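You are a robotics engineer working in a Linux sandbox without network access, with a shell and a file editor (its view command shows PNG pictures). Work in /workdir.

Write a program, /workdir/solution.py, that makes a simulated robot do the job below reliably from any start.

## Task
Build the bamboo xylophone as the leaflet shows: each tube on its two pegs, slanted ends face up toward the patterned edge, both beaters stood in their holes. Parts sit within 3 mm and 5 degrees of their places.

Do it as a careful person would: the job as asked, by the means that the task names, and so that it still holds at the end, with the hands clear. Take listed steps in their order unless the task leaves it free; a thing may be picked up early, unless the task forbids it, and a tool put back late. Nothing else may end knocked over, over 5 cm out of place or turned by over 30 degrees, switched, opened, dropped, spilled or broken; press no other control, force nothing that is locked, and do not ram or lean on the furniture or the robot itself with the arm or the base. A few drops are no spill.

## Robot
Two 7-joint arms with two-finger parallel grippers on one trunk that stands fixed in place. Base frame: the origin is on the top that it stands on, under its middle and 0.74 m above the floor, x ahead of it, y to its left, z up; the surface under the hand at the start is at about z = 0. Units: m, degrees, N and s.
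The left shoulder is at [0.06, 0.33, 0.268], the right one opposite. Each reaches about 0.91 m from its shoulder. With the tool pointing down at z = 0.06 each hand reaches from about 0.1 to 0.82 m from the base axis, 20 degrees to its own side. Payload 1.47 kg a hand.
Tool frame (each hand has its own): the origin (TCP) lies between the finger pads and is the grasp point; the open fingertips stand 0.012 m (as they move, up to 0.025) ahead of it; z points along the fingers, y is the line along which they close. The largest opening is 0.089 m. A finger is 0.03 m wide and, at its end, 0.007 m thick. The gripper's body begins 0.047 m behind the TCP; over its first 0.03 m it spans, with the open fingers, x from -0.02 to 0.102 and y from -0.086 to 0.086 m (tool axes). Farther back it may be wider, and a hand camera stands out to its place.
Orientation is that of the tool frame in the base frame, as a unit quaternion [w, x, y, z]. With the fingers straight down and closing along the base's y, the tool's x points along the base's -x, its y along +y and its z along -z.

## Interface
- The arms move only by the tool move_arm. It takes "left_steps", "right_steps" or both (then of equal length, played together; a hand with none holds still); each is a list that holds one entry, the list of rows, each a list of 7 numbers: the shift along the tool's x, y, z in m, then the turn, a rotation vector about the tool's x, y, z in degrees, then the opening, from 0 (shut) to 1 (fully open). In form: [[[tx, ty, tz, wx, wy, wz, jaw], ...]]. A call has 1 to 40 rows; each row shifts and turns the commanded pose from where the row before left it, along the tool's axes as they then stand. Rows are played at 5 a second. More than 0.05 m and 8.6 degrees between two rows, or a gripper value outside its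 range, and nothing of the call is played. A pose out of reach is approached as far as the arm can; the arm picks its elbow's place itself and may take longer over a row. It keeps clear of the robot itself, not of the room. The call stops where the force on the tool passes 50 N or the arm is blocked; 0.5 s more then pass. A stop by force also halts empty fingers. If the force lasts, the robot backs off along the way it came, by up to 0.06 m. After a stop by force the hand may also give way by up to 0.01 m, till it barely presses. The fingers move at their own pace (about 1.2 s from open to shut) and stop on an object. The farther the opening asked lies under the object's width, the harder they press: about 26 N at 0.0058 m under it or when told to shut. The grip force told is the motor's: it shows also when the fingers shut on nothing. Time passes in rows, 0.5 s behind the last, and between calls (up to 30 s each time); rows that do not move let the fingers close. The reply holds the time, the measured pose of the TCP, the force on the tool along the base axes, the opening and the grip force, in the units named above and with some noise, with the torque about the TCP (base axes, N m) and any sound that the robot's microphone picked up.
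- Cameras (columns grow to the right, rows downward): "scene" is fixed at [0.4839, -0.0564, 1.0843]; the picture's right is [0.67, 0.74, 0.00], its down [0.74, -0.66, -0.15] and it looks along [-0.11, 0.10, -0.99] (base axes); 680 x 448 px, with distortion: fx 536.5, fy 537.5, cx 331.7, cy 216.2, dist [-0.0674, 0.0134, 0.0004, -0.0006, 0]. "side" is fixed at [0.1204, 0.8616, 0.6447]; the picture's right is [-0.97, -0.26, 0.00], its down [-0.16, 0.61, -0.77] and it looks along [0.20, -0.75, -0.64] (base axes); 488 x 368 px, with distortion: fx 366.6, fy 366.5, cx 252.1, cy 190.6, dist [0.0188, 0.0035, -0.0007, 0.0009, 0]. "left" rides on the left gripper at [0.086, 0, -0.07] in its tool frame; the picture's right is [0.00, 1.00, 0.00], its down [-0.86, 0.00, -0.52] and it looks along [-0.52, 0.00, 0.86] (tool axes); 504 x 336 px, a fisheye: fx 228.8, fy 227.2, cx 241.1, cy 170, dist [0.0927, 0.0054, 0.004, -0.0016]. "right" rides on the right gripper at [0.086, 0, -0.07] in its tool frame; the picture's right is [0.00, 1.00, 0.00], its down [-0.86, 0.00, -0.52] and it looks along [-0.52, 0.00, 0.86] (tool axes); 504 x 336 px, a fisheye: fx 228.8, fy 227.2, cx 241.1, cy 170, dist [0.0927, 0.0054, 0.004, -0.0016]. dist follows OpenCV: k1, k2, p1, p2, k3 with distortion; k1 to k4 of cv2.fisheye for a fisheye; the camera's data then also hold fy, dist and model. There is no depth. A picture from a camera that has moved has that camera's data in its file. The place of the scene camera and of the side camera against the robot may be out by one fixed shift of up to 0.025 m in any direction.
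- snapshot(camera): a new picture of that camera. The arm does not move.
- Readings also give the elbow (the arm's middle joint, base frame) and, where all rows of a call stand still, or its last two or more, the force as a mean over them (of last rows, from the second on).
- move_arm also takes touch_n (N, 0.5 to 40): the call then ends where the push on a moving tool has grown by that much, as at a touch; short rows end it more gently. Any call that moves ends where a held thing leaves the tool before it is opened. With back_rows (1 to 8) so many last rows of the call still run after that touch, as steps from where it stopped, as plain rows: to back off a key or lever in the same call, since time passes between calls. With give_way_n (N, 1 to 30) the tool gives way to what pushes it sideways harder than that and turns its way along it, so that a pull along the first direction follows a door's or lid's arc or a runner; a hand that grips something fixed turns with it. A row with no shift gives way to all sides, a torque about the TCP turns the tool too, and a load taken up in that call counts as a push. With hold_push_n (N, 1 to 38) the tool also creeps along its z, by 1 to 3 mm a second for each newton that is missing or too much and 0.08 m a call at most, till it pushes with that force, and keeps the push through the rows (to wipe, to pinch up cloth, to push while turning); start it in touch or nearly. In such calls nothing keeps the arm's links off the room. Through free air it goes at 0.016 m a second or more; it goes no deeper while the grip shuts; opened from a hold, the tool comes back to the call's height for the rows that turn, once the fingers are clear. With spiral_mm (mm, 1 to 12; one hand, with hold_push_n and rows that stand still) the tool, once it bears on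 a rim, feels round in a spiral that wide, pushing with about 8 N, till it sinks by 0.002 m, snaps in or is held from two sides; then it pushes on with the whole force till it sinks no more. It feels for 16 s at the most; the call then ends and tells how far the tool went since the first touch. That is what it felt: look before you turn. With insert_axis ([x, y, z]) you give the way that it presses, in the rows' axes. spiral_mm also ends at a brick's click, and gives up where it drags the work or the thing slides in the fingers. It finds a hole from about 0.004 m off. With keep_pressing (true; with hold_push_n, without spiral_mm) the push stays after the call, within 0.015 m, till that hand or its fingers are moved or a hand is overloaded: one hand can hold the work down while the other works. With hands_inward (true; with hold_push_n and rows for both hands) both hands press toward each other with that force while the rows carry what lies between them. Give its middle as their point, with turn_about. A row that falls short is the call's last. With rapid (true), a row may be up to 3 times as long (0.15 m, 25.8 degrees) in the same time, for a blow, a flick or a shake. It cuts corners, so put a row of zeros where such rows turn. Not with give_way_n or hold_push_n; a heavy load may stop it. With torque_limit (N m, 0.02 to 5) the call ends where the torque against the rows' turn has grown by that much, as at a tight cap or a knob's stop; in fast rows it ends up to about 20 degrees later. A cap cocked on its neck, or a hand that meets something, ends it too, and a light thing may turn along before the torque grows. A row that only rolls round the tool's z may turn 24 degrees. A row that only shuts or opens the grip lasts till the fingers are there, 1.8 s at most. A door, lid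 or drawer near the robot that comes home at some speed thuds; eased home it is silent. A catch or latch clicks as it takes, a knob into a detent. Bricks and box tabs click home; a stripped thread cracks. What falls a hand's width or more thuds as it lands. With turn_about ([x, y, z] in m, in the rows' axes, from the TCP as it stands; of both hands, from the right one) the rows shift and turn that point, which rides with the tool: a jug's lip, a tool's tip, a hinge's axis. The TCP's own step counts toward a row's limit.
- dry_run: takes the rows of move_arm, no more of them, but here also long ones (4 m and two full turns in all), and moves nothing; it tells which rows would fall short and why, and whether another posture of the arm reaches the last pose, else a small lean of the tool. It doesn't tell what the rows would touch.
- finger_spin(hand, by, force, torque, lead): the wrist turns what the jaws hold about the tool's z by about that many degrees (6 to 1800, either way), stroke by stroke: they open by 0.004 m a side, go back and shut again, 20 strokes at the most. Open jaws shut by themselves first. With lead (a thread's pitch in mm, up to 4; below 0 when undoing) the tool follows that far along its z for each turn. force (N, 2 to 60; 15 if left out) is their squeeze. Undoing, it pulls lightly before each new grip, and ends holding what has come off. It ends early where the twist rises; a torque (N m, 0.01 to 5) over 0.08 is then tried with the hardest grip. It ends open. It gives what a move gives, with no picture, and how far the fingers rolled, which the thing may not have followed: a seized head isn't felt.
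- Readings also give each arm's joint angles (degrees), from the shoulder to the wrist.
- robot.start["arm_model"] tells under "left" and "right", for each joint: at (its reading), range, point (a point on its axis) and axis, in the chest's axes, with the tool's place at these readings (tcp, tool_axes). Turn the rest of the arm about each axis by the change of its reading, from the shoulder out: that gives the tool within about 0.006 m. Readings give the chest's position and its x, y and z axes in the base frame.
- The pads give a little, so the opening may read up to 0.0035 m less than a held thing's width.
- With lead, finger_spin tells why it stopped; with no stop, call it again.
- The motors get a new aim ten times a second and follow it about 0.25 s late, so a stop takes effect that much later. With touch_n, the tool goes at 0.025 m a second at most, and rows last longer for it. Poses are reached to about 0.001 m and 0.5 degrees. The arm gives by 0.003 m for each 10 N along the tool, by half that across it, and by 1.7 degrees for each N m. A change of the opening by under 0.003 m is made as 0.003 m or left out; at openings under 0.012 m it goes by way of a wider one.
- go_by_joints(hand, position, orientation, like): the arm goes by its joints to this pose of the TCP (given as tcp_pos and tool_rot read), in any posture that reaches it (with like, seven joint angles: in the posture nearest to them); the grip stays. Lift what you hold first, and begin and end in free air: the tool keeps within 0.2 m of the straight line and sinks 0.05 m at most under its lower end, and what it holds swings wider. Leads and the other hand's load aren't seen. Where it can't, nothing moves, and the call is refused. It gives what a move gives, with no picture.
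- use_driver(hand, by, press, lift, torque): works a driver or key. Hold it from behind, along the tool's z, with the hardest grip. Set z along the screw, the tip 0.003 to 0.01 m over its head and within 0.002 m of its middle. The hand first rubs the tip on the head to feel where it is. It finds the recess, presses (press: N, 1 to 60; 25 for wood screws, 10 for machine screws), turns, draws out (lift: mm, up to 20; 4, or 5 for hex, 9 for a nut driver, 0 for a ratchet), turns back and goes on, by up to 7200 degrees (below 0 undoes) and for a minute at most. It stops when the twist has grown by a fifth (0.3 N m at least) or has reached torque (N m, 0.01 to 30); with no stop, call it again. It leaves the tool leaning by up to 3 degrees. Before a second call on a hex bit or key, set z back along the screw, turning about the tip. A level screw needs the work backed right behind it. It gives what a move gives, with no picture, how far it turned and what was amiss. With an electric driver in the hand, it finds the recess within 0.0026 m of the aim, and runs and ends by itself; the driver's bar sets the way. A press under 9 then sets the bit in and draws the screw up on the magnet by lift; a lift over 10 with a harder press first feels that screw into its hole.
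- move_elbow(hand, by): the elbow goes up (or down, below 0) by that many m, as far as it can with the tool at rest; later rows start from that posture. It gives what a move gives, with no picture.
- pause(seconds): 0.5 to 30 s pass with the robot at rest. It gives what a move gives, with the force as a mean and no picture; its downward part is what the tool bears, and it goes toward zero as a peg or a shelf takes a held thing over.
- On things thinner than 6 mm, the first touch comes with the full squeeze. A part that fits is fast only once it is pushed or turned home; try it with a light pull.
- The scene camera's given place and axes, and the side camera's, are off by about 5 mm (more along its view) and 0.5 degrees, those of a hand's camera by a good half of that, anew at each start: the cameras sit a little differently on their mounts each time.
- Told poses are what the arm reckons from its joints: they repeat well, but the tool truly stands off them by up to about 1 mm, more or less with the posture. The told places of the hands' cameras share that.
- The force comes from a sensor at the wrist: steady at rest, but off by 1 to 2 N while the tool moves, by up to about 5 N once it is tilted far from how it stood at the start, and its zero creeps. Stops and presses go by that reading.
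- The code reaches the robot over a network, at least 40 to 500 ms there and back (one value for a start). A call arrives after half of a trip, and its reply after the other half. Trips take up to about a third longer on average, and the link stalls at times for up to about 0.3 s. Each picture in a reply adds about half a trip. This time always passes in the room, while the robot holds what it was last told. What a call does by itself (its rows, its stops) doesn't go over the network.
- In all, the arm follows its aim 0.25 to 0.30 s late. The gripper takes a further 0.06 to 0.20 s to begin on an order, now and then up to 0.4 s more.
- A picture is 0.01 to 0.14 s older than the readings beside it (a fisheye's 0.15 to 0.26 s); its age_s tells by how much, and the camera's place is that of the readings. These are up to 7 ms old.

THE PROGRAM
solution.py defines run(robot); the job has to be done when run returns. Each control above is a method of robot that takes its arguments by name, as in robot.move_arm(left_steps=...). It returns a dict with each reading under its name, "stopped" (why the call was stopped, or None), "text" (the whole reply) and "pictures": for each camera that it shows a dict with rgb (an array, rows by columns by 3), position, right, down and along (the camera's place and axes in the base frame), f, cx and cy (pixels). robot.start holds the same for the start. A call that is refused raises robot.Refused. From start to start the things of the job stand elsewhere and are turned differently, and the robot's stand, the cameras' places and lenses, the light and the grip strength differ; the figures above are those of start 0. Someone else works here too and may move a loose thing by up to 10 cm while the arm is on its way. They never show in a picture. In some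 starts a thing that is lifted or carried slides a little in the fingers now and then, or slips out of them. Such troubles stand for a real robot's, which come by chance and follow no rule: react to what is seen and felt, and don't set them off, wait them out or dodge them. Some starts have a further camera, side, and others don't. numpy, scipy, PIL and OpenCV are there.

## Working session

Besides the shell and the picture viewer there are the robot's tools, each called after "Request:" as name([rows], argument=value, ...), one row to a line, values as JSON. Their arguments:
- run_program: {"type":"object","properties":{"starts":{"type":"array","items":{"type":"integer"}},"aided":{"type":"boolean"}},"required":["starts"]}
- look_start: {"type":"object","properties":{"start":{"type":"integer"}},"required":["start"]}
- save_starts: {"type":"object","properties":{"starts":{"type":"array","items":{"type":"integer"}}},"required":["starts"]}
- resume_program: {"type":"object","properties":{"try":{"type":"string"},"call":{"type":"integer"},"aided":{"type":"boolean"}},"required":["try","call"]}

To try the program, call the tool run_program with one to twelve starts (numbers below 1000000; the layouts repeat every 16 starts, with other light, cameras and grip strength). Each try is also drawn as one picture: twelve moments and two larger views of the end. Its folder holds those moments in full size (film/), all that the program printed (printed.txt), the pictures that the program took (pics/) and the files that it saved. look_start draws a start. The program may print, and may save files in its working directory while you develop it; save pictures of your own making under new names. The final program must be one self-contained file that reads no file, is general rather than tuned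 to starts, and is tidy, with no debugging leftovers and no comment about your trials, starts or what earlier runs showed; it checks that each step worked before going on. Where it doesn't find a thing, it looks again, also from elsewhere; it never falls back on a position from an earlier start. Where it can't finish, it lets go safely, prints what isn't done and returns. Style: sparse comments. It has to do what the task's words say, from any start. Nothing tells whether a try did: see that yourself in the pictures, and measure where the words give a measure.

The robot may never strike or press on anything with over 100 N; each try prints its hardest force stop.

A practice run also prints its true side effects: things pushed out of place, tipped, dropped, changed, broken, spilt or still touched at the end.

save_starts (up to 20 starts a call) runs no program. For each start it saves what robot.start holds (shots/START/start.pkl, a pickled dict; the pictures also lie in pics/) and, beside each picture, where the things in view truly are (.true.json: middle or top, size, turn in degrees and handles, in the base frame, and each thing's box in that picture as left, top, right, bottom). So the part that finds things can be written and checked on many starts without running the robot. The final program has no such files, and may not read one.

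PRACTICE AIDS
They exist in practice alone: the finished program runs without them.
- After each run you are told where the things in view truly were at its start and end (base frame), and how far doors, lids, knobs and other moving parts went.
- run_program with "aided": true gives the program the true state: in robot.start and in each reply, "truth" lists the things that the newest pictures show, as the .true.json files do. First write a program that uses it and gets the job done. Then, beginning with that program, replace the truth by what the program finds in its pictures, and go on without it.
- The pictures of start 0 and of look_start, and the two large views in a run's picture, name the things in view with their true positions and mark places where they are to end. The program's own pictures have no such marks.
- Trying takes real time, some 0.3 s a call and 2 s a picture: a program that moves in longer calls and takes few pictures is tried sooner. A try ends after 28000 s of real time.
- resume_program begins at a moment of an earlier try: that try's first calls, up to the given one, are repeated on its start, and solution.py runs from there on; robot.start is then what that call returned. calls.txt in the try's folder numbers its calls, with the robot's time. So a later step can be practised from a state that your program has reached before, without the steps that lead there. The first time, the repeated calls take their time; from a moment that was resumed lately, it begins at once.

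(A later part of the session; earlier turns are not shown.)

```bash
cd /workdir && ls && cat mk.sh && wc -l p*_*.py
```

```text
b1.py
b2.py
b3.py
b4.py
bak
c1.py
cg.sh
devlib.py
dv.py
e1.py
e10.py
e11.py
e12.py
e13.py
e14.py
e15.py
e16.py
e17.py
e18.py
e19.py
e2.py
e20.py
e21.py
e22.py
e23.py
e24.py
e25.py
e26.py
e27.py
e28.py
e29.py
e3.py
e30.py
e31.py
e32.py
e33.py
e4.py
e40.py
e41.py
e42.py
e43.py
e44.py
e45.py
e46.py
e5.py
e50.py
e51.py
e52.py
e53.py
e54.py
e55.py
e56.py
e57.py
e58.py
e59.py
e6.py
e60.py
e7.py
e8.py
e9.py
ed.py
ed1.py
fit0.py
fix5r.npy
fix5r2.npy
geo.py
hs.py
hv.py
kin.py
l1.py
lay.py
lf0.py
lf1.py
lf2.py
lf3.py
lf4.py
lf5.py
lf6.py
lf7.py
lg.sh
mk.sh
mkstate.py
os_.py
p1_geom.py
p2_vision.py
p3_motion.py
p4_job.py
p4_old.py
p5_dev.py
pics
pt.py
pv.py
roll.pkl
rs.py
runs
sab.py
sab.sh
shots
sm.py
solution.py
start0
sv.py
t1.py
t10.py
t11.py
t12.py
t13.py
t14.py
t2.py
t3.py
t4.py
t5.py
t6.py
t7.py
t8.py
t9.py
truth.py
v
zm.py
#!/bin/bash
# mk.sh: dev build; mk.sh final: clean build
cd /workdir
if [ "$1" = final ]; then cat p1_geom.py p2_vision.py p3_motion.py p4_job.py | grep -v '#D$' > solution.py
else cat p1_geom.py p2_vision.py p3_motion.py p4_job.py p5_dev.py > solution.py; fi
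python3 -c "import ast;ast.parse(open('solution.py').read())"
   283 p1_geom.py
   385 p2_vision.py
   267 p3_motion.py
   803 p4_job.py
   434 p4_old.py
    72 p5_dev.py
  2244 total
```

```bash
cd /workdir && cat p1_geom.py
```

```text
"""Builds the bamboo xylophone: two trestles, eight tubes and two beaters, guided by the hand cameras."""
from contextlib import suppress
from copy import copy
from itertools import islice, product

import cv2
import numpy as np
from numpy.linalg import inv, norm
from scipy.spatial import cKDTree
from scipy.spatial.transform import Rotation

# Lengths are in m and angles in degrees; a pose is a 4 x 4 matrix.
X, Y, Z = np.eye(3)
TABLE = np.array([[-0.05, -0.9], [0.66, 0.9]])
RANDOM = np.random.default_rng(0)


def unit(v):
    return v / np.maximum(norm(v, axis=-1, keepdims=True), 1e-12)


def dot(a, b):
    return (a * b).sum(-1)


def shift(vector):
    pose = np.zeros(np.shape(vector)[:-1] + (4, 4)) + np.eye(4)
    pose[..., :3, 3] = vector
    return pose


def turn(vector):
    pose = np.zeros(np.shape(vector)[:-1] + (4, 4)) + np.eye(4)
    pose[..., :3, :3] = Rotation.from_rotvec(vector, degrees=True).as_matrix()
    return pose


def frame(origin, x, z):
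    z = unit(z)
    y = unit(np.cross(z, x))
    pose = shift(origin)
    pose[:3, :3] = np.c_[np.cross(y, z), y, z]
    return pose


def apply(pose, points):
    return np.asarray(points) @ pose[:3, :3].T + pose[:3, 3]


def rotvec(pose):
    return Rotation.from_matrix(pose[:3, :3]).as_rotvec(degrees=True)


def heading(pose):
    """The turn about the vertical, read from the x axis or, if that stands upright, from the y axis."""
    if abs(pose[2, 0]) < 0.9:
        return np.degrees(np.arctan2(pose[1, 0], pose[0, 0]))
    return np.degrees(np.arctan2(-pose[0, 1], pose[1, 1]))


def tilt(pose):
    return np.degrees(np.arccos(np.clip(pose[2, 2], -1, 1)))


def wrap(angle):
    return (angle + 180) % 360 - 180


def gap(a, b):
    return norm(a[:3, 3] - b[:3, 3]), norm(rotvec(inv(a) @ b))


def grid(*axes):
    return np.stack(np.meshgrid(*axes, indexing='ij'), -1).reshape(-1, len(axes)).astype(float)


def between(a, b, step):
    count = max(int(np.ceil(norm(np.subtract(b, a)) / step)), 1)
    return np.array(a) + (np.arange(count)[:, None] + 0.5) / count * np.subtract(b, a)


def downward(position, yaw, pitch=0):
    """A tool pose with the fingers down and the camera on the side that yaw points away from."""
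    return shift(position) @ turn(Z * yaw) @ turn(Y * (180 - pitch))


# ---------------------------------------------------------------- the parts

# Against the table's grey: log brightness, log red / green, log green / blue, and their spreads.
COLOURS = {
    'pink': (0.24, 0.34, -0.21, 0.35, 0.13, 0.11), 'purple': (-0.30, 0.34, -0.69, 0.4, 0.14, 0.17),
    'blue': (-0.34, -0.42, -0.58, 0.4, 0.16, 0.16), 'teal': (-0.32, -0.76, -0.08, 0.4, 0.22, 0.12),
    'green': (-0.39, -0.57, 0.43, 0.4, 0.18, 0.16), 'yellow': (0.09, 0.09, 0.80, 0.35, 0.11, 0.17),
    'orange': (-0.21, 0.48, 0.56, 0.35, 0.11, 0.14), 'red': (-0.50, 0.97, 0.03, 0.4, 0.2, 0.12),
    'bamboo': (0.05, 0.10, 0.27, 0.28, 0.08, 0.09), 'rail': (-0.65, 0.24, 0.21, 0.3, 0.1, 0.1),
    'board': (-0.62, 0.28, -0.01, 0.28, 0.16, 0.07), 'dark': (-1.25, 0.04, 0.05, 0.35, 0.1, 0.12),
    'grey': (-0.05, 0.0, 0.0, 0.35, 0.06, 0.06), 'hole': (-1.7, 0.1, 0.15, 0.55, 0.5, 0.5)}
NAMES = list(COLOURS)
PALETTE = np.array(list(COLOURS.values()))

TUBE_RADIUS, BORE = 0.009, 0.0065
SLANT, SLANT_START = 1.2, -0.0065
BOARD_TOP = 0.018
LEG_HOLES = [[(-0.06955, side * 0.03135), (0.06955, side * 0.04778)] for side in (1, -1)]
BEATER_HOLES = [(-0.127, 0.025), (-0.127, -0.025)]
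STAND_TRESTLES, STAND_BEATERS = ([(x, 0.024), (x, -0.024)] for x in (0.0135, -0.1115))
PEG_X = (np.arange(8) - 3.5) * 0.0282
PEG_TIP = 0.0775 + 0.008 * np.arange(8)
CUSHION = 0.0569 + 0.008 * np.arange(8)
RAIL = 0.0768
TRESTLE_FOOT = 0.006
BEATER_FOOT, BEATER_HEAD = 0.004, 0.1131
LEAFLET_FOOT, LEAFLET_TOP = np.array([[0, -0.0965, 0], [0, 0.054, 0.263]])


class Shape:
    """A part's model: outlines to fit, coloured spots to search for, and balls to keep clear of."""

    def __init__(self, centre, colour=None, spine=X):
        self.centre, self.colour, self.spine = centre, colour, unit(spine)
        self.rods, self.marks, self.spots, self.balls = np.zeros((0, 8)), np.zeros((0, 17)), np.zeros((0, 5)), np.zeros((0, 4))

    def add(self, table, *columns):
        count = len(columns[0])
        columns = [np.broadcast_to(c, (count, 3) if np.ndim(c) else (count, 1)) for c in columns]
        setattr(self, table, np.vstack([getattr(self, table), np.hstack(columns)]))

    def spot(self, points, colour, weight):
        self.add('spots', np.reshape(points, (-1, 3)), NAMES.index(colour), weight / (np.size(points) / 3))

    def mark(self, points, along, out, colour, face, other=0 * Z, group=0):
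        """An edge with the colour inside it. It shows where just one of its two faces does."""
        self.add('marks', points, along, out, face, other, NAMES.index(colour), group)

    def rod(self, a, b, radius, colour):
        self.add('rods', [a], b, radius, NAMES.index(colour))
        self.add('balls', between(a, b, max(radius, 0.006)), radius)

    def rim(self, centre, axis, radius, colour, kind, count=16, group=0):
        angle = (np.arange(count)[:, None] + 0.5) * 2 * np.pi / count
        side = unit(np.cross(axis, Y))
        radial = np.cos(angle) * side + np.sin(angle) * np.cross(axis, side)
        out, face, other = {'hole': (radial, axis, 0 * Z), 'paint': (axis, radial, 0 * Z),
                            'end': (axis + radial, axis, radial)}[kind]
        self.mark(centre + radius * radial, np.cross(axis, radial), out, colour, face, other, group)

    def slab(self, half_x, half_y, colour):
        for out, along, far, half in ((X, Y, half_x, half_y), (Y, X, half_y, half_x)):
            for side in (1, -1):
                middle = side * far * out + BOARD_TOP * Z
                edge = between(middle - (half - 0.005) * along, middle + (half - 0.005) * along, 0.008)
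                self.mark(edge, along, side * out, colour, Z, side * out)
                self.spot(edge[::3] - side * 0.007 * out, colour, 0.15)
                self.spot(edge[::3] + side * 0.022 * out, colour, -0.2)
        self.spot(grid(np.linspace(-0.7, 0.7, 5) * half_x, [-half_y / 2, 0, half_y / 2], [BOARD_TOP]), colour, 0.4)
        self.add('balls', grid(*[np.linspace(0.008 - h, h - 0.008, int(h / 0.007)) for h in (half_x, half_y)], [0.009]), 0.009)


def board_shape():
    shape = Shape(BOARD_TOP * Z, 'board')
    shape.slab(0.14, 0.075, 'board')
    for hole, radius in zip(LEG_HOLES[0] + LEG_HOLES[1] + BEATER_HOLES, [0.0046] * 4 + [0.0037] * 2):
        shape.rim(np.r_[hole, BOARD_TOP], Z, radius, 'hole', 'hole', group=1)
    return shape


def stand_shape():
    shape = Shape(BOARD_TOP * Z, 'bamboo')
    shape.slab(0.125, 0.0425, 'bamboo')
    return shape


def trestle_shape():
    """x runs from the low end to the high one; z = 0 is the table when the trestle is seated."""
    slope = X + Z * 8 / 28.2
    shape = Shape(RAIL * Z, 'rail', slope)
    ends = RAIL * Z - 0.1078 * slope, RAIL * Z + 0.1078 * slope
    shape.rod(*ends, 0.0058, 'rail')
    for end, side in zip(ends, (-1, 1)):
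        shape.rim(end, unit(side * slope), 0.0058, 'rail', 'end', 12)
    for x in (-0.07, 0.07):
        shape.rod((x, 0, BOARD_TOP + 0.004), RAIL * Z + x * slope - 0.008 * Z, 0.0063, 'rail')
        shape.add('balls', [(x, 0, TRESTLE_FOOT + 0.004), (x, 0, BOARD_TOP)], 0.004)
        shape.spot(between((x, 0, 0.025), RAIL * Z + x * slope, 0.02), 'rail', 0.05)
    for x, top, tip in zip(PEG_X, CUSHION, PEG_TIP):
        shape.rod((x, 0, top + 0.002), (x, 0, tip - 0.003), 0.002, 'bamboo')
        shape.rim(np.array([x, 0, top]), Z, 0.0053, 'dark', 'end', 16, group=1)
        shape.rim(np.array([x, 0, tip - 0.0008]), Z, 0.0008, 'bamboo', 'end', 12, group=2)
        shape.spot([x, 0, top - 0.002], 'dark', 0.03)
        shape.spot([x, 0, tip - 0.008], 'bamboo', 0.02)
    middle = between(*ends, 0.01)
    shape.spot(middle, 'rail', 0.7)
    shape.spot(np.vstack([middle[::2] + 0.014 * Y, middle[::2] - 0.014 * Y]), 'rail', -0.5)
    shape.spot([ends[0] - 0.012 * slope, ends[1] + 0.012 * slope], 'rail', -0.1)
    shape.feet = grid([-0.07, 0.07], [0], [TRESTLE_FOOT])
    return shape


def head_shape():
    shape = Shape(BEATER_HEAD * Z, 'red', Z)
    shape.rod((BEATER_HEAD - 0.005) * Z, (BEATER_HEAD + 0.005) * Z, 0.0079, 'red')
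    for side in (1, -1):
        shape.rim((BEATER_HEAD + side * 0.0058) * Z, side * Z, 0.0079, 'red', 'end', 24, group=1)
    return shape


def beater_shape():
    shape = head_shape()
    shape.rod((BEATER_FOOT + 0.003) * Z, (BEATER_HEAD - 0.006) * Z, 0.003, 'bamboo')
    shape.rim((BEATER_FOOT + 0.0018) * Z, -Z, 0.0027, 'bamboo', 'end', 12, group=2)
    shape.spot(grid([-0.003, 0.003], [-0.003, 0.003], [BEATER_HEAD]), 'red', 0.6)
    shape.spot(grid([-0.015, 0.015], [-0.015, 0.015], [BEATER_HEAD]), 'red', -1)
    stick = between(0.022 * Z, 0.1 * Z, 0.008)
    shape.spot(stick, 'bamboo', 0.6)
    shape.spot(stick[::2, None] + grid([-0.006, 0.006], [-0.006, 0.006], [0]), 'bamboo', -0.5)
    shape.feet = np.array([BEATER_FOOT * Z])
    return shape


def tube_shape(index):
    """x points to the slanted end and z to the side that its cut faces."""
    colour, r, band = NAMES[index], TUBE_RADIUS, 0.013
    shape = Shape(0 * Z, colour)
    half = 0.055 + 0.006 * index
    holes = np.array([X, -X]) * (0.0281 + 0.00328 * index)
    shape.rod(-half * X, -band * X, r, 'bamboo')
    shape.rod(-band * X, band * X, r, colour)
    shape.rod(band * X, (half - 0.016) * X, r, 'bamboo')
    shape.add('balls', [(half - 0.008) * X], r)
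    for side in (1, -1):
        shape.rim(side * band * X, side * X, r, colour, 'paint', 24)
    shape.rim(-half * X, -X, r, 'bamboo', 'end', 24, group=2)

    angle = (np.arange(16) + 0.5) * np.pi / 8
    c, s = np.cos(angle), np.sin(angle)
    for hole, side in product(holes, (1, -1)):
        z = side * np.sqrt(r ** 2 - (0.0026 * s) ** 2)
        shape.mark(hole + np.c_[0.0026 * c, 0.0026 * s, z], np.c_[-s, c, 0 * c], np.c_[c, s, 0 * c], 'hole', side * Z, group=1)

    angle = (np.arange(32) + 0.5) * np.pi / 16
    radial = np.c_[0 * angle, np.cos(angle), np.sin(angle)]
    cut = np.where(radial[:, 2:] * r > SLANT_START, unit(X + SLANT * Z), X)
    edge = r * radial + X * (half - SLANT * np.maximum(r * radial[:, 2:] - SLANT_START, 0))
    shape.mark(edge, np.cross(cut, radial), cut + radial, 'bamboo', cut, radial, group=2)
    cut, radial = cut[radial[:, 2] > 0.2], radial[radial[:, 2] > 0.2]
    edge = BORE * radial + X * (half - SLANT * (BORE * radial[:, 2:] - SLANT_START))
    shape.mark(edge, np.cross(cut, radial), radial - SLANT * X * radial[:, 2:], 'hole', cut, group=2)

    body = np.vstack([between(side * 0.018 * X, side * (half - 0.012) * X, 0.012) for side in (1, -1)])
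    shape.spot(grid([-0.009, 0, 0.009], [-0.005, 0.005], [0.003]), colour, 0.5)
    shape.spot(np.vstack([body + 0.005 * Y, body - 0.005 * Y]), 'bamboo', 0.5)
    shape.spot(grid([-0.019, 0.019], [0], [0.003]), colour, -0.3)
    shape.spot(grid([0], [-0.014, 0.014], [0]), colour, -0.3)
    shape.spot(np.vstack([body + 0.014 * Y, body - 0.014 * Y]), 'bamboo', -0.3)
    shape.feet = holes - r * Z
    return shape


def leaflet_shape():
    """A sheet that leans on two struts over a base plate. It is only an obstacle."""
    shape = Shape(0 * Z)
    foot, top, half = LEAFLET_FOOT, LEAFLET_TOP, 0.21 * X
    edges = [(foot - half, foot + half, 0)]
    for far, group in ((top, 0), (-foot, 1)):
        edges += [(far - half, far + half, group), (foot - half, far - half, group), (foot + half, far + half, group)]
    for a, b, group in edges:
        shape.mark(np.linspace(a, b, 12)[1:-1], unit(b - a), 0 * Z, 'grey', unit(np.cross(X, top - foot)), group=group)
    for u, v in grid(np.linspace(-1, 1, 22), np.linspace(0, 1, 16)):
        shape.add('balls', [u * half + foot + v * (top - foot)], 0.017)
    for side, y, z in grid([-1, 1], np.arange(-0.08, 0.08, 0.02), np.arange(0, 0.19, 0.02)):
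        if z <= min(1.75 * (y - foot[1]), 3 * (0.08 - y)):
            shape.add('balls', [(side * 0.128, y, z)], 0.017)
    return shape


def combined(base, members):
    """One shape to search for, made of a base and the parts on it (pairs of shape and pose on the base)."""
    shape = Shape(base.centre, base.colour)
    shape.spots = np.vstack([base.spots] + [np.c_[apply(pose, s.spots[:, :3]), s.spots[:, 3:]] * (1, 1, 1, 1, 0.3) for s, pose in members])
    shape.spots[:, 4] /= 1 + 0.3 * len(members)
    return shape
```

```bash
cd /workdir && cat p2_vision.py
```

```text
# ---------------------------------------------------------------- seeing

def segment_gap(a, b, c, d):
    """Least distances between the segments a-b and c-d."""
    u, v, w = b - a, d - c, a - c
    uu, vv, uv, uw, vw = dot(u, u), dot(v, v), dot(u, v), dot(u, w), dot(v, w)
    s = np.clip((uv * vw - vv * uw) / np.maximum(uu * vv - uv ** 2, 1e-14), 0, 1)
    t = np.clip((uv * s + vw) / vv, 0, 1)
    s = np.clip((uv * t - uw) / uu, 0, 1)
    return norm(w + s[..., None] * u - t[..., None] * v, axis=-1)


def fingertip(opening):
    """How far the fingertips stand ahead of the TCP."""
    return np.interp(opening, [0, 0.018, 0.03, 0.05, 0.07, 0.089], [0.0244, 0.0253, 0.0248, 0.0227, 0.0185, 0.012])


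def finger_boxes(opening):
    """Fingers and their links in the tool frame, as rows of low and high corner."""
    inner, tip = opening / 2, fingertip(opening)
    boxes = np.array([[[-0.015, inner, tip - 0.009], [0.015, inner + 0.007, tip]],
                      [[-0.015, inner, tip - 0.041], [0.015, inner + 0.0135, tip - 0.009]],
                      [[-0.013, inner, tip - 0.055], [0.013, inner + 0.022, tip - 0.041]],
                      [[-0.013, 0.006, tip - 0.063], [0.013, inner + 0.036, tip - 0.055]],
                      [[-0.013, 0.006, -0.08], [0.013, min(inner + 0.052, 0.088), tip - 0.063]]])
    return np.vstack([boxes, np.sort(boxes * (1, -1, 1), axis=1)])


def tones(rgb):
    level = np.log((np.maximum(rgb, 0) + 0.08) / 1.08)
    return np.stack([level.mean(-1), level[..., 0] - level[..., 1], level[..., 1] - level[..., 2]], -1)


def misfit(tone, colour):
    return (((tone - PALETTE[colour, :3]) / PALETTE[colour, 3:]) ** 2).sum(-1)


class View:
    """One picture of a hand camera, white balanced on the table."""

    def __init__(self, picture, tool, opening, mount):
        self.lens = {key: np.array(picture[key], float) for key in ('f', 'fy', 'cx', 'cy', 'dist')}
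        self.tool, self.opening = tool, opening
        self.remount(mount)
        self.rgb = cv2.GaussianBlur(np.asarray(picture['rgb'], np.float32), (0, 0), 0.6)
        self.rgb /= self.white()
        self.odds = None

    def remount(self, mount):
        self.camera = self.tool @ mount
        self.eye = self.camera[:3, 3]

    def white(self):
        points = grid(np.arange(0.05, 0.5, 0.01), np.arange(-0.6, 0.6, 0.01), [0])
        seen = self.read(self.rgb, points[self.open_to(points)])
        if len(seen) < 50:
            seen = self.rgb[:200:4, ::4].reshape(-1, 3)
        tone = tones(seen / np.percentile(seen, 75))
        seen = seen[(norm(tone[:, 1:], axis=1) < 0.22) & (tone[:, 0] > -0.7)]
        for width in (0.2, 0.1):
            if len(seen) < 20:
                return np.median(self.rgb, (0, 1))
            white = np.median(seen, 0)
            seen = seen[norm(tones(seen / white) * (0.4, 1, 1), axis=1) < width]
        return white

    def project(self, points):
        x, y, z = np.moveaxis((points - self.eye) @ self.camera[:3, :3], -1, 0)
        r = np.hypot(x, y)
        angle = np.arctan2(r, z)
        scale = angle * np.polyval(np.r_[self.lens['dist'][::-1], 1], np.minimum(angle, 1.4) ** 2) / np.maximum(r, 1e-9)
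        return self.lens['f'] * scale * x + self.lens['cx'], self.lens['fy'] * scale * y + self.lens['cy']

    def read(self, image, points):
        u, v = self.project(points)
        u, v = np.clip(u, 0, image.shape[1] - 1.001), np.clip(v, 0, image.shape[0] - 1.001)
        i, j = v.astype(int), u.astype(int)
        a, b = (v - i)[..., None], (u - j)[..., None]
        return (image[i, j] * (1 - b) + image[i, j + 1] * b) * (1 - a) + (image[i + 1, j] * (1 - b) + image[i + 1, j + 1] * b) * a

    def open_to(self, points):
        """Which points lie in the picture and are not behind the fingers."""
        u, v = self.project(points)
        if not hasattr(self, 'mask'):
            self.mask = np.zeros(self.rgb.shape[:2], np.uint8)
            self.mask[4:-16, 4:-4] = 1
            rows, columns = np.indices(self.mask.shape)
            self.mask[np.hypot(columns - self.lens['cx'], rows - self.lens['cy']) > 1.15 * self.lens['f']] = 0
            for box in finger_boxes(self.opening):
                corners = grid(*box.T)
                edges = np.vstack([corners + t * (corners[k] - corners) for k in range(8) for t in (0, 0.25, 0.5)])
                hull = cv2.convexHull(np.int32(np.c_[self.project(apply(self.tool, edges))].round()))
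                cv2.fillConvexPoly(self.mask, hull, 0)
                cv2.polylines(self.mask, [hull], True, 0, 5)
        height, width = self.mask.shape
        return self.mask[np.clip(v, 0, height - 1).astype(int), np.clip(u, 0, width - 1).astype(int)] > 0

    def colours(self):
        """For each pixel, how likely each colour is."""
        if self.odds is None:
            tone = tones(self.rgb)
            odds = np.stack([np.exp(-0.5 * misfit(tone, k)) for k in range(NAMES.index('hole'))], -1)
            self.odds = np.float32(odds / (odds.sum(-1, keepdims=True) + 0.004))
        return self.odds

    def ignoring(self, rods):
        """A copy in which these rods have no colour."""
        view, kept = copy(self), np.ones(self.rgb.shape[:2], np.uint8)
        for rod in rods:
            for point in between(rod[:3], rod[3:6], 0.004):
                radius = (rod[6] + 0.002) * self.lens['f'] / norm(point - self.eye) + 1.5
                cv2.circle(kept, [int(round(value)) for value in self.project(point)], int(radius), 0, -1)
        view.odds = self.colours() * kept[..., None]
        return view

    def outline(self, shape, pose, others):
        """Points on the edges that a part shows, with the direction across each, its colour and its group."""
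        eye = apply(inv(pose), self.eye)
        point, along, out, face, other = np.split(shape.marks[:, :15], 5, axis=1)
        sight = unit(eye - point)
        shown = (dot(face, sight) > np.where(other.any(1), 0, 0.3)) != (dot(other, sight) > 0)
        rows = [np.c_[point, along, out, shape.marks[:, 15:]][shown]]
        for rod in shape.rods:
            axis, radius = unit(rod[3:6] - rod[:3]), rod[6]
            middle = between(rod[:3], rod[3:6], 0.004)
            across = eye - rod[:3] - dot(eye - rod[:3], axis) * axis
            if norm(across) > 0.2 * norm(eye - middle.mean(0)):
                lean = radius / norm(across)
                for side in (1, -1):
                    out = side * np.cross(axis, unit(across)) * np.sqrt(max(1 - lean ** 2, 0)) + lean * unit(across)
                    rows.append(np.c_[middle + radius * out, np.tile(np.r_[axis, out, rod[7], 0], (len(middle), 1))])
        rows = np.vstack(rows)
        point, along, out = apply(pose, rows[:, :3]), rows[:, 3:6] @ pose[:3, :3].T, rows[:, 6:9] @ pose[:3, :3].T
        sight = unit(self.eye - point)
        across = np.cross(along, sight)
        shown = self.open_to(point) & (norm(across, axis=1) > 0.3 * norm(along, axis=1))
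        for rods, skip, margin in ((placed_rods(shape, pose), 0.012, -0.0015), (others, 0, 0.001)):
            near = (point + skip * sight)[shown, None]
            shown[shown] = (segment_gap(near, self.eye, rods[:, :3], rods[:, 3:6]) > rods[:, 6] + margin).all(1)
        across = unit(across) * np.sign(dot(across, out))[:, None]
        return point[shown], across[shown], rows[shown, 9].astype(int), rows[shown, 10].astype(int)

    def edges(self, point, across, colour, reach):
        """How many pixels outward the edge of that colour lies from each point (NaN if there is none)."""
        pixel = norm(point - self.eye, axis=1) / self.lens['f']
        steps = np.arange(-reach - 2, reach + 2.1, 0.5)
        rgb = self.read(self.rgb, point[:, None] + steps[:, None] * (pixel[:, None] * across)[:, None])
        mix = rgb @ np.array([[0.1, 1, 0], [0.2, -1, 1], [0.05, 0, -1]])
        slope = norm(mix[:, 6:-2] - mix[:, 2:-6], axis=-1)
        wrong = np.sqrt(misfit(tones(rgb), colour[:, None]))
        inside, outside = np.minimum(wrong[:, :-8], wrong[:, 1:-7]), np.maximum(wrong[:, 8:], wrong[:, 7:-1])
        worth = np.sqrt(slope) * np.clip(outside - inside, 0, 1.5) / (1 + (inside / 2.5) ** 4) / (1 + (steps[4:-4] / reach) ** 2)
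        peak = (slope[:, 1:-1] >= slope[:, :-2]) & (slope[:, 1:-1] > slope[:, 2:]) & (slope[:, 1:-1] > 0.025)
        rows, best = np.arange(len(point)), np.argmax(worth[:, 1:-1] * peak, 1) + 1
        a, b, c = slope[rows, best - 1], slope[rows, best], slope[rows, best + 1]
        offset = steps[best + 4] + 0.25 * (a - c) / np.minimum(a - 2 * b + c, -1e-9)
        return np.where(peak[rows, best - 1] & (worth[rows, best] > 0.04), offset, np.nan), pixel


NO_RODS = np.zeros((0, 8))


def placed_rods(shape, pose):
    return np.c_[apply(pose, shape.rods[:, :3]), apply(pose, shape.rods[:, 3:6]), shape.rods[:, 6:]]


def solve(slopes, offsets, spreads, start, noise):
    """Robust least squares for a step; each unknown already lies `start` from where it is expected."""
    step = np.zeros(len(spreads))
    for width in (4, 2, 1, 0.6, 0.6):
        weight = 1 / (1 + ((offsets - slopes @ step) / width) ** 2) ** 2 / noise ** 2
        step = np.linalg.solve(slopes.T @ (slopes * weight[:, None]) + np.diag(1 / spreads ** 2),
                               slopes.T @ (weight * offsets) - start / spreads ** 2)
    return step, offsets - slopes @ step


def measure(view, shape, pose, others, reach, pivot):
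    """Edge offsets, how they change as the part moves about a pivot and with each colour's bias, and their groups."""
    point, across, colour, group = view.outline(shape, pose, others)
    offset, pixel = view.edges(point, across, colour, reach)
    local, across = apply(inv(pivot), point), across @ pivot[:3, :3]
    slopes = np.c_[across, np.radians(np.cross(local, across))] / pixel[:, None]
    return offset, slopes, np.eye(len(NAMES))[colour], group


def nudged(pose, pivot, step):
    return pose @ pivot @ shift(step[:3]) @ turn(step[3:6]) @ inv(pivot)


def fit(shape, pose, views, spreads, others=NO_RODS, members=(), pivot=None, reaches=(9, 5, 3, 2, 2)):
    """The pose at which a part's edges meet those in the pictures, and the share found of each group of edges.

    The spreads (mm and degrees) say how far off the given pose may be, in the axes of the pivot, a frame on the part.
    Members are shapes with their poses on the part.
    """
    pivot = shift(shape.centre) if pivot is None else pivot
    spreads = np.r_[np.array(spreads[:3]) / 1000, spreads[3:], [0.2] * len(NAMES)]
    moved, pieces = np.zeros(len(spreads)), [(shape, np.eye(4)), *members]
    for reach in reaches:
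        rods = [placed_rods(piece, pose @ place) for piece, place in pieces]
        data = [measure(view, piece, pose @ place, np.vstack([others] + rods[:k] + rods[k + 1:]), reach, pose @ pivot)
                for view in views for k, (piece, place) in enumerate(pieces)]
        offset, slopes, biases, group = map(np.concatenate, zip(*data))
        found = ~np.isnan(offset)
        step, rest = solve(np.c_[slopes, biases][found], offset[found], spreads, moved, max(0.5, 0.05 * found.sum() ** 0.5))
        moved[:6] += step[:6]
        pose = nudged(pose, pivot, step)
    found[found] = abs(rest) < 0.9
    return pose, np.array([found[group == g].sum() / ((group == g).sum() + 3) for g in range(3)])


def track(shape, starts, views, spreads, others=NO_RODS, pivot=None):
    """Fits a part from each start until it stays put. The first start wins unless another fits clearly better."""
    fits = []
    for pose in starts:
        for _ in range(5):
            last, (pose, found) = pose, fit(shape, pose, views, spreads, others, pivot=pivot)
            if abs(apply(pose - last, shape.balls[:, :3])).max() < 0.001:
                break
        fits.append((found[0] * (1 + found[2]) + found[1] + 0.15 * (not fits), pose, found))
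    return max(fits, key=lambda item: item[0])[1:]


def centres(shape, poses):
    return poses[..., :3, :3] @ shape.centre + poses[..., :3, 3]


def twists(shape, rolls):
    """Turns of a part about its long axis, as it lies and end for end."""
    flips = np.eye(4), turn(Y * 180)
    return [shift(shape.centre) @ flip @ turn(shape.spine * roll) @ shift(-shape.centre) for flip in flips for roll in rolls]


def odds_at(points, colours, views):
    """How likely it is that each row of points has these colours; near views count most."""
    total, count = np.zeros(points.shape[:2]), np.full(points.shape[:2], 1e-3)
    for view in views:
        near = view.open_to(points[:, ::5]).any(1)
        u, v = view.project(points[near])
        odds = view.colours()
        i, j = np.clip(v + 0.5, 0, odds.shape[0] - 1).astype(int), np.clip(u + 0.5, 0, odds.shape[1] - 1).astype(int)
        sure = view.mask[i, j] / dot(points[near] - view.eye, points[near] - view.eye) ** 2
        total[near] += sure * odds[i, j, colours]
        count[near] += sure
    return total / count


def likeness(shape, poses, views):
    """How well the colours in the pictures agree with the part at each of these poses."""
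    scores = [[]]
    for batch in np.array_split(poses, len(poses) // 4000 + 1):
        points = shape.spots[:, :3] @ batch[:, :3, :3].transpose(0, 2, 1) + batch[:, None, :3, 3]
        scores.append(odds_at(points, shape.spots[:, 3].astype(int), views) @ shape.spots[:, 4])
    return np.concatenate(scores)


def coloured_points(colour, views, heights, step):
    points = grid(*[np.arange(low, high, step) for low, high in TABLE.T], heights)
    return points[odds_at(points[:, None], NAMES.index(colour), views)[:, 0] > 0.25]


def best_places(shape, views, poses, spreads):
    """The three likeliest places near these poses, best first, with their scores."""
    scores, found = likeness(shape, poses, views), []
    while len(found) < 6 and scores.max(initial=0) > 0.1:
        pose = poses[np.argmax(scores)]
        scores[norm(centres(shape, poses) - centres(shape, pose), axis=1) < 0.025] = 0
        for size in (1, 1, 0.5, 0.5, 0.25, 0.25):
            steps, middle = RANDOM.normal(size=(250, 6)) * spreads * size, centres(shape, pose)
            trials = np.r_[[pose], shift(middle + steps[:, :3]) @ turn(steps[:, 3:]) @ shift(-middle) @ pose]
            if spreads[2]:
                trials = np.r_[trials, pose @ twists(shape, range(0, 360, 10))]
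            score = likeness(shape, trials, views)
            pose = trials[np.argmax(score)]
        found.append((score.max(), pose))
    return sorted(found, key=lambda item: -item[0])[:3]


def search_level(shape, views, height, step):
    """Searches for a part that lies level with its centre at a known height."""
    seeds = coloured_points(shape.colour, views, [height], step)
    poses = shift(seeds)[:, None] @ turn(grid([0], [0], range(0, 360, 10))) @ shift(-shape.centre)
    return best_places(shape, views, poses.reshape(-1, 4, 4), np.array([step, step, 0, 0, 0, 6]))


def search_fallen(shape, views, others, near, radius, count=60000):
    """Searches for a part in any attitude, most closely around a point. The others are the rods of the known parts."""
    views = [view.ignoring(others[others[:, 7] == NAMES.index(shape.colour)]) for view in views]
    seeds = coloured_points(shape.colour, views, np.arange(0.007, 0.15, 0.006), 0.006)
    if not len(seeds):
        return []
    weight = 1 / (1 + (norm((seeds - near)[:, :2], axis=1) / radius) ** 4)
    seeds = RANDOM.choice(seeds, count, p=weight / weight.sum())
    yaw, roll = RANDOM.uniform(-180, 180, (2, count, 1))
    pitch = RANDOM.normal(size=(count, 1)) * RANDOM.choice([3, 15, 60], (count, 1))
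    level = inv(frame(shape.centre, shape.spine, np.cross(shape.spine, Y)))
    poses = shift(seeds) @ turn(Z * yaw) @ turn(Y * pitch) @ turn(X * roll) @ level
    return best_places(shape, views, poses, np.array([0.004] * 3 + [4] * 3))


def calibrate(shape, pose, mount, groups):
    """How a hand camera truly sits on its mount, from views of one flat thing that lies on the table.

    The views of a group differ only in the wrist's roll, so they share the arm's own small error.
    """
    spreads = np.r_[0.01, 0.01, 0.0002, 0.03, 0.03, 5, [0.003] * 3, [0.4] * 3, [0.2] * len(NAMES),
                    np.tile([0.0006] * 3 + [0.1] * 3, len(groups))]
    moved, pivot = np.zeros(len(spreads)), shift(shape.centre)
    for reach in (9, 6, 4, 2, 2, 2):
        offsets, rows = [], []
        for k, group in enumerate(groups):
            seen = nudged(pose, pivot, moved[-6 * len(groups):][6 * k:])
            for view in group:
                view.remount(mount)
                offset, slopes, biases, _ = measure(view, shape, seen, NO_RODS, reach, seen @ pivot)
                relative = inv(view.camera) @ seen @ pivot
                push, twist = slopes[:, :3] @ relative[:3, :3].T, slopes[:, 3:] @ relative[:3, :3].T
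                offsets.append(offset)
                rows.append(np.c_[slopes, -push, -twist - np.radians(np.cross(relative[:3, 3], push)), biases,
                                  np.kron(np.eye(len(groups))[k], slopes)])
        offset, rows = np.concatenate(offsets), np.vstack(rows)
        found = ~np.isnan(offset)
        step, rest = solve(rows[found], offset[found], spreads, moved, 0.2)
        step[12:12 + len(NAMES)] = 0
        moved += step
        pose, mount = nudged(pose, pivot, step), mount @ shift(step[6:9]) @ turn(step[9:12])
    print('   groups', (moved[-6 * len(groups):].reshape(-1, 6) * ([1000] * 3 + [1] * 3))[-2:].ravel(), np.median(abs(rest)))  #D
    return mount, pose, (abs(rest) < 0.6).sum() / max(len(offset), 1)


def contrast(shape, poses, views):
    """How sharply the brightness changes across a leaflet's edges at each of these poses. Its plate shows only from behind."""
    rotations, plate = poses[:, :3, :3].transpose(0, 2, 1), shape.marks[:, 16] > 0
    points, along = shape.marks[:, :3] @ rotations + poses[:, None, :3, 3], shape.marks[:, 3:6] @ rotations
    total, count = np.zeros((2, *points.shape[:2]))
    for view in views:
        level = np.log(view.rgb.mean(-1, keepdims=True) + 0.1)
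        facing = dot(shape.marks[:1, 9:12] @ rotations, unit(view.eye - points[:, :1]))
        seen = view.open_to(points) & np.where(plate, facing < 0.05, abs(facing) > 0.08)
        point, sight = points[seen], points[seen] - view.eye
        step = 2 * np.maximum(norm(sight, axis=1, keepdims=True), 0.5) / view.lens['f']
        across = step * unit(np.cross(along[seen], sight))
        change = [abs(view.read(level, point + d) - view.read(level, point - d))[:, 0] for d in (across, np.cross(across, unit(sight)))]
        total[seen] += np.clip((change[0] - 2 * change[1]) / 0.1, 0, 1)
        count[seen] += 1
    total, count = (values.reshape(len(poses), 7, 10).sum(2) for values in (total, count))
    weight = np.where(plate[::10], 0.6 * count / (count + 5), 1)
    return np.exp(dot(weight, np.log(total / (count + 2) + 0.03)) / weight.sum(1))


def straight_lines(view, height, cell=0.002):
    """The ends of the long straight lines in a picture, supposing that they lie at this height."""
    corner = np.array([0, view.eye[1] - 0.45, height])
    points = corner + cell * grid(range(375), range(450), [0])
    flat = np.clip(150 * view.read(view.rgb, points).mean(-1), 0, 255).reshape(375, 450)
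    lines = cv2.createLineSegmentDetector().detect(np.uint8(flat.T))[0]
    lines = [] if lines is None else corner + cell * lines.reshape(-1, 2, 2) @ np.eye(2, 3)
    return [(a, b) for a, b in lines if 0.1 < norm(b - a) < 0.44 and view.open_to((a + b) / 2)]


def find_leaflets(shape, views, taken):
    """Each long straight line is tried as a leaflet's top edge and as its foot. None can stand on points that are taken."""
    poses, found, leaflets = [], [], []
    for view, edge, side in product(views, (LEAFLET_TOP, LEAFLET_FOOT), (1, -1)):
        for a, b in straight_lines(view, edge[2]):
            slides = np.arange(norm(b - a) / 2 - 0.22, 0.22 - norm(b - a) / 2, 0.008)[:, None]
            poses += [pose for pose in frame((a + b) / 2, side * (b - a), Z) @ shift(slides * X - edge) if 0.15 < pose[0, 3] < 0.8]
    poses, steps = np.reshape(poses, (-1, 4, 4)), grid(*[(0, 1, -1)] * 3)
    scores = np.concatenate([contrast(shape, batch, views) for batch in np.array_split(poses, len(poses) // 3000 + 1)])
    while len(found) < 30 and scores.max(initial=0) > 0.15:
        pose = poses[np.argmax(scores)]
        scores[norm((poses - pose)[:, :2].reshape(-1, 8), axis=1) < 0.06] = 0
        for size in (2, 1, 1, 0.5):
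            trials = pose @ shift(size * steps * (0.003, 0.002, 0)) @ turn(size * steps * (0, 0, 0.6))
            score = contrast(shape, trials, views)
            pose = trials[np.argmax(score)]
        covers = (abs(apply(inv(pose), taken)[:, :2]) < (0.19, 0.075)).all(1).any()
        found.append((0 if covers else score.max(), pose))
    for score, pose in sorted(found, key=lambda item: -item[0]):
        if all(gap(pose, other)[0] > 0.4 for other in leaflets): print('   leaflet', round(score, 2), show(pose))  #D
        if score > 0.42 and all(gap(pose, other)[0] > 0.4 for other in leaflets):
            leaflets.append(pose)
    return leaflets
```

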